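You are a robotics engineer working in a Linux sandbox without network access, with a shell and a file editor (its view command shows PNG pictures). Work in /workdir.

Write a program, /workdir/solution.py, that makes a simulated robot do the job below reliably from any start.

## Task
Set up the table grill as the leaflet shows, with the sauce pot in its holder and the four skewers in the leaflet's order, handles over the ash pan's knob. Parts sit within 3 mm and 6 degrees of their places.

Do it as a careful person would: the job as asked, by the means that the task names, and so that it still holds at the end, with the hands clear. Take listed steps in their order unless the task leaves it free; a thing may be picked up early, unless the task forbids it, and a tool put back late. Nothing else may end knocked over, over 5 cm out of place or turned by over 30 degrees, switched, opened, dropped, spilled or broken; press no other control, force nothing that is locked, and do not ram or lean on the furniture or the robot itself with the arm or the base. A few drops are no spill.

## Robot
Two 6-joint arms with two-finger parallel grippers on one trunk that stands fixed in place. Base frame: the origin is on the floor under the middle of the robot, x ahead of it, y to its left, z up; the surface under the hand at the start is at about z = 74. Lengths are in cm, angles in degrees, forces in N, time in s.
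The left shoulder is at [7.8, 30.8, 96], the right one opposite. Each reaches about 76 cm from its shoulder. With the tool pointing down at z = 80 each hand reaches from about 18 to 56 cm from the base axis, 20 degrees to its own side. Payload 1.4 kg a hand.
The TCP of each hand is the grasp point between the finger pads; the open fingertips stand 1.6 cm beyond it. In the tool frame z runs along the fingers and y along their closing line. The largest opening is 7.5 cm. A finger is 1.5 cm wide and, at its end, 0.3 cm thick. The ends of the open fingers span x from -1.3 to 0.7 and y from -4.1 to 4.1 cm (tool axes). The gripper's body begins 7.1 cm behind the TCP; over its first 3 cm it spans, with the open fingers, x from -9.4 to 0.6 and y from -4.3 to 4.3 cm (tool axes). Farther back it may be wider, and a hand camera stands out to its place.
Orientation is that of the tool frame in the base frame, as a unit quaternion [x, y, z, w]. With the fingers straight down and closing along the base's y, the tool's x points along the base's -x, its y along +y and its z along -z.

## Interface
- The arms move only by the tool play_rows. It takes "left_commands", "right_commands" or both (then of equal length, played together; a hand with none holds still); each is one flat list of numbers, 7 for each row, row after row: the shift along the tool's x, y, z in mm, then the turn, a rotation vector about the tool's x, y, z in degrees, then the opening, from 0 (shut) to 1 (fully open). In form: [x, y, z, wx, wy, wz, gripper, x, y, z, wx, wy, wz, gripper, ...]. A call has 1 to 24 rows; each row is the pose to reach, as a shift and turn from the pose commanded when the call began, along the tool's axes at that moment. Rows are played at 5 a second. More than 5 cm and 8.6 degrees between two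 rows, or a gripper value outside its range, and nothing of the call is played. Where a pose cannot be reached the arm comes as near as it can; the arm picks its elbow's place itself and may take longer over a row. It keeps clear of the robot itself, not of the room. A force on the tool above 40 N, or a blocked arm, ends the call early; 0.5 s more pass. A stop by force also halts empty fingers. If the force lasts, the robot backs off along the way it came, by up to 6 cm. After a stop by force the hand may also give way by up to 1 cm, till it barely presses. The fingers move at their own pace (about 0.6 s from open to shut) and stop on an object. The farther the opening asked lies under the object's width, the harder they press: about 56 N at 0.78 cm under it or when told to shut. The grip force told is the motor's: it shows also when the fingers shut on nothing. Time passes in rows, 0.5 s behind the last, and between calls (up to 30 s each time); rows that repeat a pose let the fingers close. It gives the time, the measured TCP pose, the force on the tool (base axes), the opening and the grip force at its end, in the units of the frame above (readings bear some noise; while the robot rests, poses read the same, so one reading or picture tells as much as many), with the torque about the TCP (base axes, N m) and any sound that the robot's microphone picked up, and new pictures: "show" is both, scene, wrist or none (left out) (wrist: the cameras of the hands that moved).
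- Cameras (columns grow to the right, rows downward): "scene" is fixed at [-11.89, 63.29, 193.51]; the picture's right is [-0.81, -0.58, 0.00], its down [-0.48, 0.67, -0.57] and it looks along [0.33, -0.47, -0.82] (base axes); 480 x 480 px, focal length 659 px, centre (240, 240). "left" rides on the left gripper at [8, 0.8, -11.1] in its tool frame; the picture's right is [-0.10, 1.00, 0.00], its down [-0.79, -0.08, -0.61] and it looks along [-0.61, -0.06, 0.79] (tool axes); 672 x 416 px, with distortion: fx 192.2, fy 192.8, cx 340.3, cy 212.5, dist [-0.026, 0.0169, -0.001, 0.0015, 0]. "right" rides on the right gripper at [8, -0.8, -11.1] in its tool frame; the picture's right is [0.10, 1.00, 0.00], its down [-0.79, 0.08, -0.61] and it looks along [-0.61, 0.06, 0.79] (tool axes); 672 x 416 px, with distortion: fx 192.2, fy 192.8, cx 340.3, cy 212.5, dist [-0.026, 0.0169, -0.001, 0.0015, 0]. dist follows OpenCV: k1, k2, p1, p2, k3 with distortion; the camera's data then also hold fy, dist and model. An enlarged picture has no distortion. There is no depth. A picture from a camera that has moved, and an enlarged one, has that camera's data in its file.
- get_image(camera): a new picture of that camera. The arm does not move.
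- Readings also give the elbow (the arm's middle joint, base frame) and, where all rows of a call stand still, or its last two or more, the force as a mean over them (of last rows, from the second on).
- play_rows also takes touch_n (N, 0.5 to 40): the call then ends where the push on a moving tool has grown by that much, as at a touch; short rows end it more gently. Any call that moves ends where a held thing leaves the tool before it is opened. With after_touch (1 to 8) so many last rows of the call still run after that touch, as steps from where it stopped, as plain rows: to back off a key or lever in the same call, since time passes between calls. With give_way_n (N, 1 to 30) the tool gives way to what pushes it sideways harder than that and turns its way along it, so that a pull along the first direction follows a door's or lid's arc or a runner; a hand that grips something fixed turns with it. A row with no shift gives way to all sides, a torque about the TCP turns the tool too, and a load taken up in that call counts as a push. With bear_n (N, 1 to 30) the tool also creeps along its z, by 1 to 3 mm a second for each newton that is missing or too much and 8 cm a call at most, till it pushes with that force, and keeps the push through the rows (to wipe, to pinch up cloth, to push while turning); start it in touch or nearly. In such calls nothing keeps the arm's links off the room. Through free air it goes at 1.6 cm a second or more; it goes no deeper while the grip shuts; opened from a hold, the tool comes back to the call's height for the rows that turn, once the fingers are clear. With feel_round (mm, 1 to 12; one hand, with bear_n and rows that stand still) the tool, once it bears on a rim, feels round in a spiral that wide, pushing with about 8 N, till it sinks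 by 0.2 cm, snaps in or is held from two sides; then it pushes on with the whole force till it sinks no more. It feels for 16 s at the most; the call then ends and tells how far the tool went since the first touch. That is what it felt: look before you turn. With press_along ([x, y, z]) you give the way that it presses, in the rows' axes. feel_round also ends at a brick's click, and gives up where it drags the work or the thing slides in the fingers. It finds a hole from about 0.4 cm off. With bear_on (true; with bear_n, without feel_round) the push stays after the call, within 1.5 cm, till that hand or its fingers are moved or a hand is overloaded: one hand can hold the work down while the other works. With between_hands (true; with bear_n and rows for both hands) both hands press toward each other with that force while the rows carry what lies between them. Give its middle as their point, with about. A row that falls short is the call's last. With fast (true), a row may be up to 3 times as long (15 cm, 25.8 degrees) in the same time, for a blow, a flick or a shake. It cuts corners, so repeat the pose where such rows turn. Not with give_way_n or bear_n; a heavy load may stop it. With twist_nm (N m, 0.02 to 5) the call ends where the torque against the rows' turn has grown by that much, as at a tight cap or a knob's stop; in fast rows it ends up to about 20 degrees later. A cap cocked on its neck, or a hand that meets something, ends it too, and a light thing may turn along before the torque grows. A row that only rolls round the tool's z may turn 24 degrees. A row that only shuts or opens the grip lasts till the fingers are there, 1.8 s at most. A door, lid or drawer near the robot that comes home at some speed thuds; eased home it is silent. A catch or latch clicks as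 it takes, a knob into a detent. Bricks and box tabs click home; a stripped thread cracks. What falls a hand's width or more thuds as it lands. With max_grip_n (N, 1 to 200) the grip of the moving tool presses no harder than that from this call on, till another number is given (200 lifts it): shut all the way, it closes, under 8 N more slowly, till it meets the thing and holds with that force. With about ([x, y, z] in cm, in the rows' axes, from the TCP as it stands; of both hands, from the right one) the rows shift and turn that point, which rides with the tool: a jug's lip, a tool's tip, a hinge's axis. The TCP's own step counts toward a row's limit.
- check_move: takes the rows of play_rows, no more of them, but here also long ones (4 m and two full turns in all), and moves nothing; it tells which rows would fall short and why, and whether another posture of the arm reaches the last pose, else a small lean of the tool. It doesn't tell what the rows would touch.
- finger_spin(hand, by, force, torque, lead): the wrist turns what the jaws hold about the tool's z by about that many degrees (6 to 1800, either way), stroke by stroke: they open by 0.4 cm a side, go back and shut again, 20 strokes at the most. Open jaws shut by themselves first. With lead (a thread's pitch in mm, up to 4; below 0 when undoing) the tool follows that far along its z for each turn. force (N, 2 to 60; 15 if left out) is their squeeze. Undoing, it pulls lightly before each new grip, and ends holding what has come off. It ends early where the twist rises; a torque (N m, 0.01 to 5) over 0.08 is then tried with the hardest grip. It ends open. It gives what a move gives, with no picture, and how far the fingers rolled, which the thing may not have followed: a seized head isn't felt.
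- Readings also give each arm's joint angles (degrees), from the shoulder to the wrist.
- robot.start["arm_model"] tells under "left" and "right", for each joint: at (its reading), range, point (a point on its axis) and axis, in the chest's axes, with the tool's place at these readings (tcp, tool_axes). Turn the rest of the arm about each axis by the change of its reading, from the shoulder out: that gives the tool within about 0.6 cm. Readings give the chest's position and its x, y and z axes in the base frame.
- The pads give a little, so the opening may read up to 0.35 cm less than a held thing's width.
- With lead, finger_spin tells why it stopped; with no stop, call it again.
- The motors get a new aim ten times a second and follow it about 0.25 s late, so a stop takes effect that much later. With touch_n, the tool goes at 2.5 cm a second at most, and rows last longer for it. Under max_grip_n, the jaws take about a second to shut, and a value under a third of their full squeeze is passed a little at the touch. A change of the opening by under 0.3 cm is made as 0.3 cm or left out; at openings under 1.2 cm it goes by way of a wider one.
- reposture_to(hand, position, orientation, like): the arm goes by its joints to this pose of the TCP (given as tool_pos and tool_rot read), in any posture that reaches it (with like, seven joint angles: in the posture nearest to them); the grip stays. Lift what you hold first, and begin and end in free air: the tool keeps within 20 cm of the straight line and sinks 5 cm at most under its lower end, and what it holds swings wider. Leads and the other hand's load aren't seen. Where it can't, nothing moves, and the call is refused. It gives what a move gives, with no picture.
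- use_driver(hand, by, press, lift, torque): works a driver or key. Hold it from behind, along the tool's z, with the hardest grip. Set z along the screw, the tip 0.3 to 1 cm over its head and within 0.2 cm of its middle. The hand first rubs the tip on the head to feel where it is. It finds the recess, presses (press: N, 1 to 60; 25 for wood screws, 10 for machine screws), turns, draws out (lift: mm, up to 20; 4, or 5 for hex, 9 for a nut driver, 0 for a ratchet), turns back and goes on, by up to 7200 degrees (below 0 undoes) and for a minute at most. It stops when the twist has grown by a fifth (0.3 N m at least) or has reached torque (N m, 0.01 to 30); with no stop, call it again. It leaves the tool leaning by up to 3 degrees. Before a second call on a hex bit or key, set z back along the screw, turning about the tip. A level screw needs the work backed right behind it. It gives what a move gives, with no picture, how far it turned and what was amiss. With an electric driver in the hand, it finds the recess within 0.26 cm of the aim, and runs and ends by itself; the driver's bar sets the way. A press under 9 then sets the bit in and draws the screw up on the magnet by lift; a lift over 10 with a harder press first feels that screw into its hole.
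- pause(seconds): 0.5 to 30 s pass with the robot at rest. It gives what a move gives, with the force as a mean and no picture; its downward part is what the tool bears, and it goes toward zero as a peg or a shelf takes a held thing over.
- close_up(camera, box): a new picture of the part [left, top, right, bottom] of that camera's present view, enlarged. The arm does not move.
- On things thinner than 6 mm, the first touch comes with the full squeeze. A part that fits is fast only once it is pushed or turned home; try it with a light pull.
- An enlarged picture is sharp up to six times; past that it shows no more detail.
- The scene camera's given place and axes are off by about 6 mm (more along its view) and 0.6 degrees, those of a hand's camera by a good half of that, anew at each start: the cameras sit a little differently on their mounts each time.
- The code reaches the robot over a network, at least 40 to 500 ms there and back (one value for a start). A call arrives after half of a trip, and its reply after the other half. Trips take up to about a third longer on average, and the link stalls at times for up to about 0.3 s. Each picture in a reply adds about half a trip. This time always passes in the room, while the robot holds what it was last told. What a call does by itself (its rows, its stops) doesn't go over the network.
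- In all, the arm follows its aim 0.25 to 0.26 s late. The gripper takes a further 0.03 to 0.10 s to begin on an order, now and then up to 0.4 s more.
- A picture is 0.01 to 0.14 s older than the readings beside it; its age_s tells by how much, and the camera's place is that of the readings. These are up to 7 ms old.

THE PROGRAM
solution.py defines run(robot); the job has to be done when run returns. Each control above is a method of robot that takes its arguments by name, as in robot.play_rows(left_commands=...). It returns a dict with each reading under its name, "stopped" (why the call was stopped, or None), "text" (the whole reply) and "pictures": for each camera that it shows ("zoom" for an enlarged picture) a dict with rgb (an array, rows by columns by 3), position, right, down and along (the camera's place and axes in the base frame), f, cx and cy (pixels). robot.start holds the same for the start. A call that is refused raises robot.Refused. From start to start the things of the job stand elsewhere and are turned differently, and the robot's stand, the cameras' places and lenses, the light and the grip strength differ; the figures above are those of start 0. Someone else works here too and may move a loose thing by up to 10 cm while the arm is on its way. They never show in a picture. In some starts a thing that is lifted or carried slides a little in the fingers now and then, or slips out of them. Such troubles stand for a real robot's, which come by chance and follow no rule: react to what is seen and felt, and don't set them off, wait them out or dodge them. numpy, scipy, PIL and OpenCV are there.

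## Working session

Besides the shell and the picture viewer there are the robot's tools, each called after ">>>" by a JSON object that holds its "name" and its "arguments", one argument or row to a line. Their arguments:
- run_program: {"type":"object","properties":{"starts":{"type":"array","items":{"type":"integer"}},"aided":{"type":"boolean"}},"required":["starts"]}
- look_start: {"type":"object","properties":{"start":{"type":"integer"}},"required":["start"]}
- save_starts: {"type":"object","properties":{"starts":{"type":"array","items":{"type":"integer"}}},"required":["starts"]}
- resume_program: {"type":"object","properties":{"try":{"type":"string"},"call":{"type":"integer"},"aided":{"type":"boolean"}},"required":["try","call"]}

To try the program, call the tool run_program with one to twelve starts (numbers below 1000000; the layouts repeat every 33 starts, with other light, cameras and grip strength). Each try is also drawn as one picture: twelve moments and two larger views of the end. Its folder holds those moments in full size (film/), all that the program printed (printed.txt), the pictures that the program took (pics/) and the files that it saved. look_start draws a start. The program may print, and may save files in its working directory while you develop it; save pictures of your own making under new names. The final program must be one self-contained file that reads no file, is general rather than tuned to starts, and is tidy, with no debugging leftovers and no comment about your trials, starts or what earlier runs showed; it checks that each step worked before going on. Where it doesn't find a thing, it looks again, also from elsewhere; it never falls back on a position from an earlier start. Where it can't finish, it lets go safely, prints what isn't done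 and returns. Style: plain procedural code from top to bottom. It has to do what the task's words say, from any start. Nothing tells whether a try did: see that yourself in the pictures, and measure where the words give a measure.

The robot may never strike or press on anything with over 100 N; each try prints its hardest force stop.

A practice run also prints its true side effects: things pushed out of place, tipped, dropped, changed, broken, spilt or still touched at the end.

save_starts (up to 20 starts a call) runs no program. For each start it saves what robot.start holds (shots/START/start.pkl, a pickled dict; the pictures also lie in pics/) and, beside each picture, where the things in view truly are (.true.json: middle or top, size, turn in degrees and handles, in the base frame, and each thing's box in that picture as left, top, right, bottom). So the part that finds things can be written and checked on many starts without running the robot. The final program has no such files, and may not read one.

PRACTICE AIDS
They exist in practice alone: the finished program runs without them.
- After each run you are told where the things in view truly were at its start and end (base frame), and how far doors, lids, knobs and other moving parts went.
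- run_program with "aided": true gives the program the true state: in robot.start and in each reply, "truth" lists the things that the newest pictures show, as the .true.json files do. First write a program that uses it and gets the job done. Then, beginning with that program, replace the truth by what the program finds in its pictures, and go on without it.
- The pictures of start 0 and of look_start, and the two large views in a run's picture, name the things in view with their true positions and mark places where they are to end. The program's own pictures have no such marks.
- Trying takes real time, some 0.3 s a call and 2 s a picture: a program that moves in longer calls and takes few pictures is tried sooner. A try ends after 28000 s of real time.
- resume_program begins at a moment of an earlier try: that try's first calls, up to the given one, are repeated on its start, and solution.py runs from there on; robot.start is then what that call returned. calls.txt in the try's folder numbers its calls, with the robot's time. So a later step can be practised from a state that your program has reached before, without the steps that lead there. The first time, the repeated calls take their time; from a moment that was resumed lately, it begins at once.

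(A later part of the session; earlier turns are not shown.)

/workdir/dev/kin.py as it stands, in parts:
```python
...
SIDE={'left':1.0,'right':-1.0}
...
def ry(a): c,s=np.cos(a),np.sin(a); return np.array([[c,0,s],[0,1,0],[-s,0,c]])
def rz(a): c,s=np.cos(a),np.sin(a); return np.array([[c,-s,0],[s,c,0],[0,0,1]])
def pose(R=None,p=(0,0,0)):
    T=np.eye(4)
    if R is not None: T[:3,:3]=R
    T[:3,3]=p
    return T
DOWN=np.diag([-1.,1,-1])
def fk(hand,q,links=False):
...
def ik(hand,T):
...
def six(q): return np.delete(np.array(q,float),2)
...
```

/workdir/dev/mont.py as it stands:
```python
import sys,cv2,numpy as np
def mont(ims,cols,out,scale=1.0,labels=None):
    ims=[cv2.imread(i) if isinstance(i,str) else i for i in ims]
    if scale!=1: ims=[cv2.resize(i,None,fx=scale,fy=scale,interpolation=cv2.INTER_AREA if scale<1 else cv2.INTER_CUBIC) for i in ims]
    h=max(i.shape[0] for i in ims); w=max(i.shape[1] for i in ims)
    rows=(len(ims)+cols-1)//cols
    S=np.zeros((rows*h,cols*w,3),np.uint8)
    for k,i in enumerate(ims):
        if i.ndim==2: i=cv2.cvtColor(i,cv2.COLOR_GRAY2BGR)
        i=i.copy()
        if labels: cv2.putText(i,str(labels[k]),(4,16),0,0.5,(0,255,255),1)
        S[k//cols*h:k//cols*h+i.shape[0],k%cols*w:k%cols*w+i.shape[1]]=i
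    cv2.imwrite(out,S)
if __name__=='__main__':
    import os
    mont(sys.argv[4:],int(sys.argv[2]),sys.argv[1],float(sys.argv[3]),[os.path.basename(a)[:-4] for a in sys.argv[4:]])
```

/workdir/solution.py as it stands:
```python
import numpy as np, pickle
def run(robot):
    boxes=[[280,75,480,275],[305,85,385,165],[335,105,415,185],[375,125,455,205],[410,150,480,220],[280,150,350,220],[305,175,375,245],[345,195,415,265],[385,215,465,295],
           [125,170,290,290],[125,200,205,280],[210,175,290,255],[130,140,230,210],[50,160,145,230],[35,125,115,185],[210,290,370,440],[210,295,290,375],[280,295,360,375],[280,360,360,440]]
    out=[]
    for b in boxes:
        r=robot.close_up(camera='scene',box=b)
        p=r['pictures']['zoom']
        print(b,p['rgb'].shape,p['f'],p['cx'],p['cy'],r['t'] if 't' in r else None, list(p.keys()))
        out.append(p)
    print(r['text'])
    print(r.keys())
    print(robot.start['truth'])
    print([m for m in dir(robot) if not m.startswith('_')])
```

```bash
cd /workdir; cat > dev/mot0.py <<'E'
import pickle,os,time
np.set_printoptions(precision=2,suppress=True,linewidth=200)
def rotvec(R): return Rotation.from_matrix(R).as_rotvec()
def rotmat(v): return Rotation.from_rotvec(v).as_matrix()
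def read_pose(r,h): return pose(Rotation.from_quat(r[h+'_tool_rot']).as_matrix(),r[h+'_tool_pos'])
def diff(A,B): return np.r_[A[:3,3]-B[:3,3],np.degrees(rotvec(A[:3,:3]@B[:3,:3].T))]
def row(C,T,g):
    D=np.linalg.inv(C)@T
    return list(D[:3,3]*10)+list(np.degrees(rotvec(D[:3,:3])))+[g]
def jpath(h,A,B,sp=4.0,sr=7.5):
    qa,qb=ik(h,A),ik(h,B)
    for n in range(1,200):
        P=[fk(h,qa+(qb-qa)*k/n) for k in range(n+1)]
        d=[diff(P[k+1],P[k]) for k in range(n)]
        if max(np.linalg.norm(x[:3]) for x in d)<sp and max(np.linalg.norm(x[3:]) for x in d)<sr: return P[1:]
class M: pass
def init(robot):
    M.robot=robot; M.r=robot.start; M.cmd={h:read_pose(robot.start,h) for h in SIDE}; M.g={h:1.0 for h in SIDE}
def play(h,P,**kw):
    for i in range(0,len(P),24):
        Q=P[i:i+24]
        M.r=M.robot.play_rows(**{h+'_commands':[float(x) for T in Q for x in row(M.cmd[h],T,M.g[h])]},**kw)
        M.cmd[h]=Q[-1]
        if M.r['stopped']: print('STOP',M.r['stopped'])
    return M.r
def goto(h,T,**kw): return play(h,jpath(h,M.cmd[h],T),**kw)
def tool(h,p,tilt=0,spin=0,az=None):
    if az is None: az=np.degrees(np.arctan2(p[1]-30*SIDE[h],p[0]-6))
    return pose(rz(np.radians(az))@ry(-np.radians(tilt))@rz(np.radians(spin))@DOWN,p)
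def proj(p,X):
    d=np.array(X)-p['position']; z=d@p['along']
    return np.array([p['cx']+p['f']*(d@p['right'])/z,p['cy']+p['f']*(d@p['down'])/z]),z
E
cat dev/kin.py | sed '/^if __name__/,$d' > dev/k0.py
cat dev/k0.py dev/mot0.py > solution.py; cat >> solution.py <<'E'
def run(robot):
    print(os.getcwd(),os.path.exists('/workdir/dev/kin.py'),os.cpu_count())
    init(robot); log=[]
    sc=robot.start['pictures']['scene']
    for h,p,t,s in [('left',(40,25,95),0,0),('left',(45,10,92),10,0),('left',(55,5,90),35,0),('left',(60,-10,88),50,20),('left',(42,20,88),0,90),('left',(42,20,88),0,-90),('left',(30,40,100),0,0),
                    ('right',(45,-25,95),0,0),('right',(55,-20,92),25,0),('right',(50,0,90),30,60),('right',(40,-45,88),0,-60),('right',(30,-40,100),0,0)]:
        T=tool(h,p,t,s)
        t0=time.time()
        r=goto(h,T)
        print(h,p,t,s,'q',ik(h,T),'err',diff(read_pose(r,h),T),'dq',six(r[h+'_joint angles'])-ik(h,T),'F',r[h+'_force'],r['t'],time.time()-t0)
        r=robot.pause(seconds=1)
        print('   after pause',diff(read_pose(r,h),T),'F',r[h+'_force'])
        for k in range(3):
            e=read_pose(r,h)
            C=M.cmd[h].copy(); C[:3,3]+=T[:3,3]-e[:3,3]; C[:3,:3]=T[:3,:3]@e[:3,:3].T@C[:3,:3]
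            r=play(h,[C,C])
            print('   corr',diff(read_pose(r,h),T),'cmd',diff(C,T),'F',r[h+'_force'])
        t0=time.time()
        a=robot.get_image(camera=h)
        b=robot.close_up(camera=h,box=[220,40,460,280])
        u,z=proj(sc,T[:3,3]-4*T[:3,2])
        w=sc['f']*13/z
        try: c=robot.close_up(camera='scene',box=[int(u[0]-w),int(u[1]-w),int(u[0]+w),int(u[1]+w)])
        except robot.Refused as e: print(e); c=None
        print('   pics',time.time()-t0)
        log.append((h,r,a,b,c))
    print(r['text']); print(a['text']); print(b['text'])
    pickle.dump(log,open('log.pkl','wb'))
E
```

```text
(no output)
```

>>> {"name": "run_program", "arguments": {
  "starts": [2],
  "aided": true
}}

```text
start 2: the program ran to its end; ended at 125 s after 98 calls; force stops 0; side effects: none; picture: runs/005_start2/film.png
truly, at the start (base frame, cm): table grill middle [53.3, -22.7, 78.6], turned 4.0 degrees; ash pan middle [44.7, 9.1, 75.4], turned -75.0 degrees; fire grate middle [70.0, 7.5, 75.6], turned -160.0 degrees; notched rail middle [48.7, 28.9, 77.4], turned -8.0 degrees; notched rail middle [48.0, 24.5, 77.4], turned -8.0 degrees; sausage skewer middle [46.5, -60.6, 77.3], turned -98.0 degrees; maize skewer middle [47.8, -51.1, 77.3], turned -98.0 degrees; pepper skewer middle [45.8, -65.3, 77.3], turned -98.0 degrees; cheese skewer middle [47.1, -55.8, 77.3], turned -98.0 degrees; sauce pot middle [52.3, -38.8, 76.2], turned -128.0 degrees; rail stand middle [48.3, 26.7, 75.0], turned -98.0 degrees; skewer rest middle [50.2, -58.7, 76.3], turned -98.0 degrees
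truly, at the end (base frame, cm): table grill middle [53.3, -22.7, 78.6], turned 4.0 degrees; ash pan middle [44.7, 9.1, 75.4], turned -75.0 degrees; fire grate middle [70.0, 7.5, 75.6], turned -160.0 degrees; notched rail middle [48.7, 28.9, 77.4], turned -8.0 degrees; notched rail middle [48.0, 24.5, 77.4], turned -8.0 degrees; sausage skewer middle [46.5, -60.6, 77.3], turned -98.0 degrees; maize skewer middle [47.8, -51.1, 77.3], turned -98.0 degrees; pepper skewer middle [45.8, -65.3, 77.3], turned -98.0 degrees; cheese skewer middle [47.1, -55.8, 77.3], turned -98.0 degrees; sauce pot middle [52.3, -38.8, 76.2], turned -128.0 degrees; rail stand middle [48.3, 26.7, 75.0], turned -98.0 degrees; skewer rest middle [50.2, -58.7, 76.3], turned -98.0 degrees
[2.9, 1.8, 2.3] 94.1 1.4405543804168701
   after pause [-0.06  0.15  0.56  0.86  0.24 -0.37] F [2.5, 2.1, 3.0]
   corr [-0.08 -0.06  0.07  0.18  0.08  0.04] cmd [ 0.06 -0.15 -0.56 -0.86 -0.24  0.37] F [1.6, 1.6, 2.4]
   corr [-0.05 -0.07  0.06  0.1  -0.    0.01] cmd [ 0.14 -0.09 -0.63 -1.03 -0.32  0.32] F [0.3, 0.2, 2.1]
   corr [-0.06 -0.06  0.05  0.1  -0.    0.01] cmd [ 0.19 -0.02 -0.69 -1.13 -0.31  0.31] F [-1.1, -2.1, 1.7]
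   pics 1.7291061878204346
right (40, -45, 88) 0 -60 q [-29.34  30.14  89.26  60.6   90.    54.47] err [ 0.24 -0.18 -0.76 -0.58  0.21  1.67] dq [ 0.24  1.36 -0.36 -1.    0.6  -1.47] F [6.4, -4.4, -0.9] 107.9 3.2078146934509277
   after pause [ 0.02 -0.1  -0.71 -0.21  0.8   0.61] F [3.5, -2.3, -0.8]
   corr [ 0.12 -0.04  0.   -0.15 -0.17  0.45] cmd [-0.02  0.1   0.71  0.21 -0.8  -0.61] F [6.4, -3.0, -0.8]
   corr [ 0.04  0.05  0.05 -0.01  0.16 -0.19] cmd [-0.14  0.14  0.71  0.35 -0.63 -1.07] F [5.3, -2.7, -0.4]
   corr [ 0.05  0.05  0.04 -0.01  0.16 -0.19] cmd [-0.18  0.09  0.66  0.37 -0.79 -0.88] F [4.8, -2.8, -1.4]
   pics 2.228520393371582
right (30, -40, 100) 0 0 q [-22.62   7.05  92.55  80.4   90.     0.  ] err [ 0.54 -0.37 -0.31 -0.18 -0.31 -2.2 ] dq [-0.58  1.15 -0.65 -0.8   0.1   1.6 ] F [4.4, -2.2, 2.1] 118.0 1.22767972946167
   after pause [ 0.44 -0.4  -0.32 -0.13 -0.09 -0.7 ] F [5.4, -2.1, 2.0]
   corr [ 0.06  0.04  0.11 -0.29 -0.29 -0.22] cmd [-0.44  0.4   0.32  0.13  0.09  0.7 ] F [5.0, -2.4, 2.3]
   corr [-0.17  0.11  0.13  0.04  0.22  0.13] cmd [-0.5   0.36  0.21  0.43  0.38  0.92] F [2.3, -0.4, 0.1]
   corr [-0.15  0.07  0.12  0.02  0.11  0.13] cmd [-0.33  0.25  0.08  0.38  0.16  0.79] F [3.7, -1.0, 3.1]
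   pics 1.9267258644104004
t: 123.5
left_tool_pos: [30.12, 40.12, 100.43]
left_tool_rot: [-0.202, 0.979, 0.0, 0.007]
left_force: [0.1, -0.6, -0.8]
left_ft_torque: [0.06, 0.01, -0.02]
left_opening: 7.51
left_gripper_force: 0.0
left_joint angles: [-22.9, 6.7, 0.0, 91.8, 80.7, 89.8, 0.3]
left_elbow: [10.71, 32.01, 122.2]
right_tool_pos: [29.85, -39.93, 100.12]
right_tool_rot: [0.195, 0.981, 0.0, -0.001]
right_force: [3.7, -1.0, 3.1]
right_ft_torque: [-0.07, 0.03, -0.06]
right_opening: 7.51
right_gripper_force: 0.0
right_joint angles: [-22.6, 6.8, 0.0, 92.5, 80.8, 90.0, -0.1]
right_elbow: [10.7, -31.99, 122.2]
right joints allow a turn about the tool's z of: [120.0, -120.0]
chest position: [0.01, 0.01, 96.0]
chest axes: [[1.0, 0.0, 0.0], [0.0, 1.0, 0.0], [0.0, 0.0, 1.0]]
taken
1.72 times; it has an f, cx and cy of its own
```

```bash
cd /workdir; head -52 runs/005_start2/printed.txt | cut -c1-220; ls runs/005_start2; python3 dev/mont.py view/a.png 3 0.9 $(ls runs/005_start2/pics/*.png | sed -n 4,15p)
```

```text
/workdir/runs/005_start2 True 2
left (40, 25, 95) 0 0 q [ 8.37 25.95 79.42 74.63 90.    0.  ] err [-0.71  0.5   0.28  0.16  0.68 -1.04] dq [-0.47 -1.15  1.18  0.67  0.1  -1.5 ] F [-6.4, -0.3, -2.1] 1.7 0.8524980545043945
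   after pause [-0.59  0.23  0.33  0.15  0.45 -0.47] F [-7.2, 1.4, -2.8]
   corr [-0.09  0.15  0.    0.13  0.22 -0.12] cmd [ 0.59 -0.23 -0.33 -0.15 -0.45  0.47] F [-7.5, 2.0, -2.5]
   corr [-0.05  0.1   0.01  0.12  0.11  0.23] cmd [ 0.68 -0.38 -0.33 -0.28 -0.67  0.59] F [-6.5, 2.5, -2.3]
   corr [ 0.04  0.    0.01  0.11 -0.12  0.23] cmd [ 0.73 -0.48 -0.34 -0.4  -0.77  0.36] F [-6.9, 2.1, -2.0]
   pics 1.769453763961792
left (45, 10, 92) 10 0 q [27.15 39.42 64.25 66.32 90.   -0.  ] err [-0.75  0.64  0.44  0.33  0.85  0.58] dq [-0.35 -1.52  1.65  0.88 -0.1   0.2 ] F [-8.7, 3.9, -2.7] 10.6 0.9177520275115967
   after pause [-0.67  0.4   0.45  0.15  0.52  0.32] F [-8.1, 4.6, -2.4]
   corr [ 0.08 -0.02  0.01 -0.03  0.22  0.21] cmd [ 0.67 -0.4  -0.45 -0.15 -0.52 -0.32] F [-8.9, 4.2, -3.2]
   corr [ 0.38 -0.16  0.   -0.42 -0.52 -0.04] cmd [ 0.59 -0.38 -0.46 -0.12 -0.74 -0.53] F [-0.7, 0.4, 1.2]
   corr [ 0.37 -0.19 -0.01 -0.3  -0.55 -0.14] cmd [ 0.21 -0.22 -0.46  0.3  -0.22 -0.49] F [-1.2, 0.8, 1.0]
   pics 1.804197072982788
left (55, 5, 90) 35 0 q [27.03 42.45 68.76 33.79 90.   -0.  ] err [-0.37  0.16  1.28  0.12  0.04  0.15] dq [ 0.07 -1.35 -0.76  2.21  0.1   0.1 ] F [0.6, 0.2, 2.7] 19.6 0.8923523426055908
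   after pause [ 0.05  0.04  1.39 -0.49 -0.93  0.15] F [0.7, -0.6, 2.9]
   corr [ 0.04  0.01 -0.06  0.07  0.16  0.  ] cmd [-0.05 -0.04 -1.39  0.49  0.93 -0.15] F [0.8, 0.0, 2.2]
   corr [ 0.05  0.   -0.06  0.07  0.16  0.  ] cmd [-0.09 -0.05 -1.33  0.41  0.77 -0.16] F [0.7, -1.2, 1.7]
   corr [-0.12  0.01 -0.45  0.16  0.37 -0.12] cmd [-0.14 -0.05 -1.27  0.34  0.61 -0.16] F [2.8, -2.3, 1.5]
   pics 2.2239410877227783
left (60, -10, 88) 50 20 q [35.02 66.71 36.66 26.65 88.84 19.03] err [-0.29  0.8   0.33  2.1   0.19 -0.68] dq [-0.22 -1.41  1.14  1.55  0.46 -1.73] F [-10.4, 7.4, -0.5] 28.8 0.9655015468597412
   after pause [-0.26  0.49  0.38  1.03  0.3   0.14] F [-9.3, 7.1, -0.7]
   corr [ 0.12  0.07  0.38 -0.02 -0.34 -0.02] cmd [ 0.26 -0.49 -0.38 -1.03 -0.3  -0.14] F [-10.0, 7.7, 0.0]
   corr [ 0.21 -0.08  0.51 -0.54 -0.62  0.2 ] cmd [ 0.14 -0.56 -0.76 -1.01  0.04 -0.12] F [-3.6, 3.5, 1.9]
   corr [ 0.14 -0.07 -0.09 -0.35 -0.24  0.2 ] cmd [-0.07 -0.48 -1.27 -0.47  0.66 -0.31] F [-6.4, 4.8, 0.2]
   pics 1.9310150146484375
left (42, 20, 88) 0 90 q [ 8.81 26.06 95.44 58.5  90.   83.28] err [ 0.5  -0.48 -0.53 -0.64 -0.49 -2.39] dq [ 0.39  1.54 -0.94 -1.1  -0.6  -1.98] F [6.7, -1.3, 0.8] 39.6 1.9266993999481201
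   after pause [ 0.32 -0.44 -0.58 -0.55  0.16 -1.06] F [7.3, -2.0, -0.2]
   corr [-0.03 -0.09  0.09 -0.2  -0.3  -0.  ] cmd [-0.32  0.44  0.58  0.55 -0.16  1.06] F [7.2, -1.7, 0.5]
   corr [-0.15  0.04  0.12 -0.07  0.09  0.16] cmd [-0.29  0.53  0.49  0.76  0.14  1.06] F [4.1, -1.5, -0.1]
   corr [-0.14  0.05  0.11 -0.07  0.09  0.16] cmd [-0.14  0.49  0.37  0.83  0.05  0.9 ] F [0.6, -1.0, -0.5]
   pics 1.842249870300293
left (42, 20, 88) 0 -90 q [ 22.24  26.06  95.44  58.5   90.   -83.28] err [-0.2   0.32  0.1   0.02  0.16  2.29] dq [-0.34 -0.26  0.06  0.3   0.    1.98] F [-2.7, 2.6, 0.0] 53.5 3.4149043560028076
   after pause [-0.12  0.26  0.12  0.09  0.07  0.98] F [-2.5, 1.5, 0.1]
   corr [-0.05  0.1   0.14  0.    0.   -0.  ] cmd [ 0.12 -0.26 -0.12 -0.09 -0.07 -0.98] F [-1.3, 0.3, 0.4]
   corr [ 0.02  0.03  0.11 -0.02 -0.16 -0.07] cmd [ 0.17 -0.36 -0.26 -0.09 -0.07 -0.98] F [-1.6, 1.4, 1.3]
   corr [ 0.   -0.09  0.1  -0.02 -0.16 -0.32] cmd [ 0.15 -0.39 -0.37 -0.07  0.09 -0.91] F [-2.7, 3.0, 1.5]
   pics 1.7591383457183838
left (30, 40, 100) 0 0 q [-22.62   7.05  92.55  80.4   90.     0.  ] err [-0.02  0.08 -0.93 -0.02  1.28 -2.58] dq [ 0.52  1.05  1.15 -1.    0.5  -2.  ] F [-0.9, 0.7, -2.8] 65.0 2.130086660385132
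   after pause [-0.11 -0.05 -0.86 -0.09  1.62 -1.06] F [-1.1, -0.8, -5.1]
   corr [ 0.03  0.09  0.    0.18 -0.31 -0.02] cmd [ 0.11  0.05  0.86  0.09 -1.62  1.06] F [-0.7, -0.3, -3.1]
   corr [ 0.02 -0.02  0.17 -0.07 -0.25  0.22] cmd [ 0.08 -0.04  0.86 -0.09 -1.3   1.08] F [-1.7, -1.1, -3.5]
   corr [ 0.03  0.    0.18  0.07 -0.34  0.34] cmd [ 0.06 -0.02  0.69 -0.02 -1.06  0.86] F [-0.8, -1.3, -2.7]
-5 is not a number from 0 to 480
   pics 1.399651050567627
right (45, -25, 95) 0 0 q [ 7.31 39.02 59.01 81.97 90.   -0.  ] err [-0.06 -0.14  0.18  0.85 -0.75  1.64] dq [-0.31 -1.22  1.49 -1.17 -0.7  -1.9 ] F [-9.1, -0.6, -3.6] 75.3 1.7574026584625244
   after pause [-0.18  0.11  0.26  0.73 -0.64  0.6 ] F [-9.2, -1.5, -2.7]
   corr [ 0.08  0.03  0.05  0.13 -0.22  0.15] cmd [ 0.18 -0.11 -0.26 -0.73  0.64 -0.6 ] F [-9.9, -2.6, -4.0]
   corr [ 0.11  0.    0.04 -0.1  -0.24  0.03] cmd [ 0.1  -0.14 -0.31 -0.86  0.86 -0.75] F [-6.1, -0.7, -1.8]
   corr [-0.06 -0.02  0.08 -0.13  0.22 -0.42] cmd [-0.01 -0.14 -0.35 -0.76  1.1  -0.78] F [-7.5, -1.1, -2.5]
   pics 1.729797124862671
right (55, -20, 92) 25 0 q [11.53 39.05 66.67 49.28 90.    0.  ] err [-0.87 -0.39  0.12 -0.18  2.16 -0.59] dq [-0.33 -0.05 -0.67  3.02 -0.1   0.3 ] F [3.6, -0.1, 3.5] 83.9 0.8282368183135986
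   after pause [-0.04 -0.18  0.3   0.25  0.19 -0.54] F [2.8, 0.5, 1.8]
calls.txt
film
film.png
log.pkl
pics
printed.txt
solution.py
```

View /workdir/view/a.png

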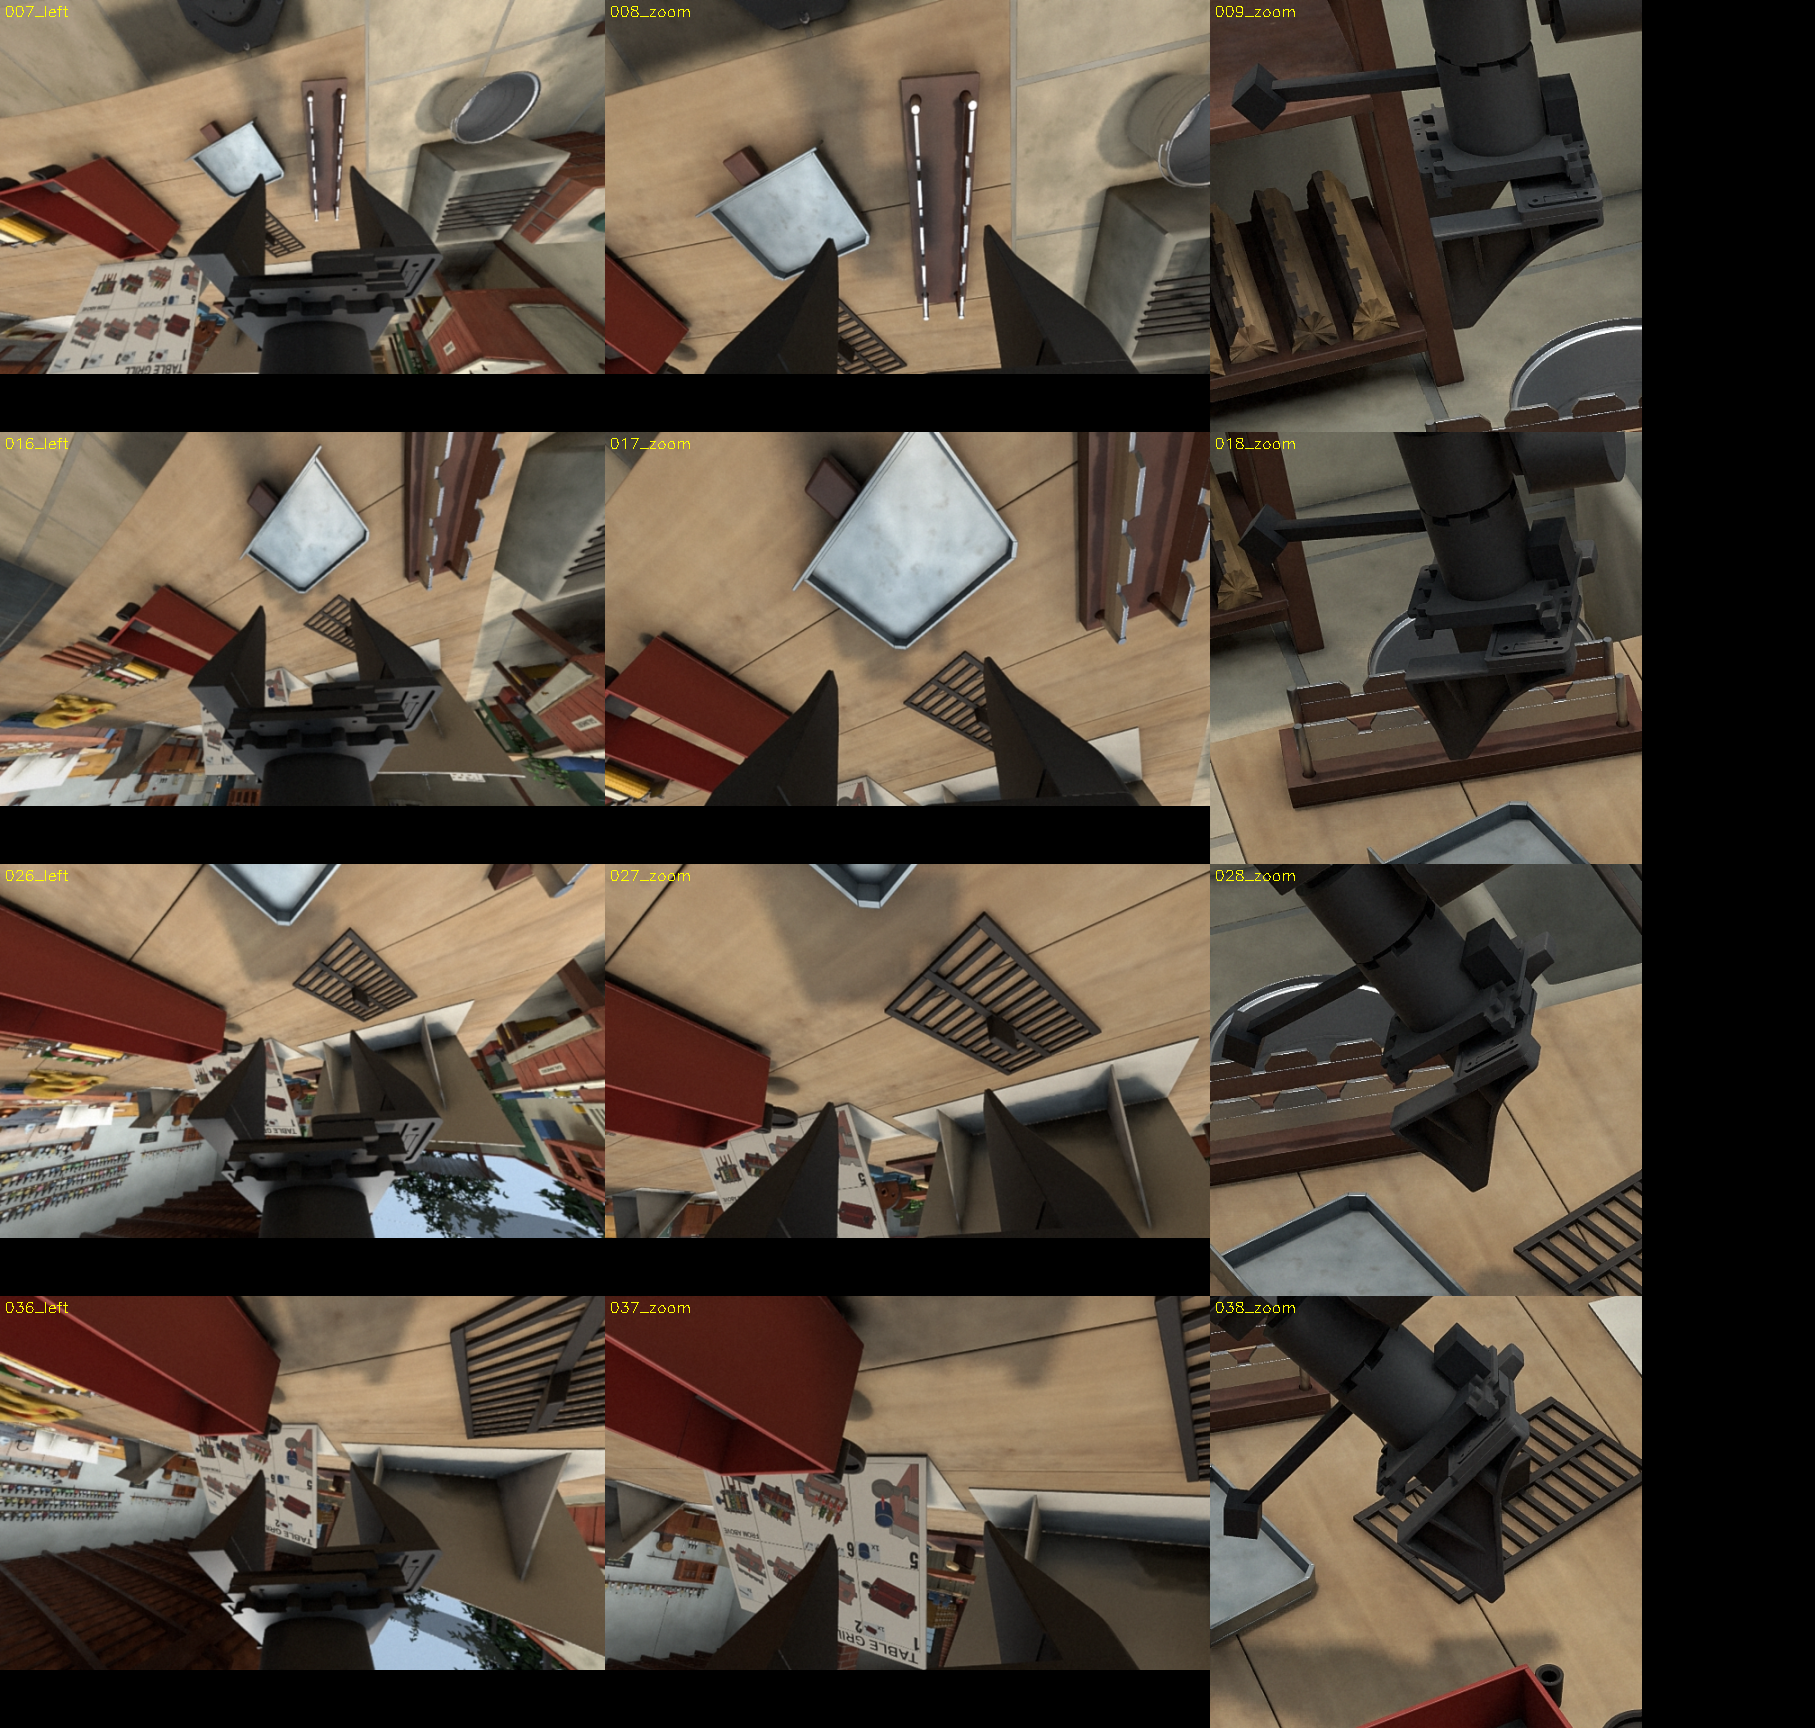

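```bash
cd /workdir; cat dev/k0.py dev/mot0.py > solution.py; cat >> solution.py <<'E'
def run(robot):
    init(robot); log=[]
    sc=robot.start['pictures']['scene']
    for h in SIDE:
        goto(h,tool(h,(25,50*SIDE[h],112),10,0,az=40*SIDE[h]))
    r=robot.get_image(camera='scene')
    log.append(('all',r['pictures']['scene'],r['truth']))
    for t in r['truth']:
        n=t['name']
        if n in('notched rail','leaflet') or (n.endswith('skewer') and t['centre'][2]>77): continue
        u,z=proj(sc,t['centre']); w=max(40,sc['f']*max(t['size'])*0.58/z)
        u=np.clip(u,w,480-w)
        c=robot.close_up(camera='scene',box=[int(u[0]-w),int(u[1]-w),int(u[0]+w),int(u[1]+w)])
        log.append((n,c['pictures']['zoom'],r['truth']))
    rest=[t for t in r['truth'] if t['name']=='skewer rest'][0]['centre']
    g=[t for t in r['truth'] if t['name']=='table grill'][0]['centre']
    h='right'
    r=goto(h,tool(h,(42,rest[1]*0.6+g[1]*0.4+5,103),35,0,az=0))
    r=robot.pause(seconds=0.5)
    c=robot.get_image(camera=h); log.append(('wide',c['pictures'][h],c['truth']))
    c=robot.close_up(camera=h,box=[180,40,500,238]); log.append(('leaflet',c['pictures']['zoom'],c['truth']))
    pickle.dump(log,open('log.pkl','wb'))
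E
```

```text
(no output)
```

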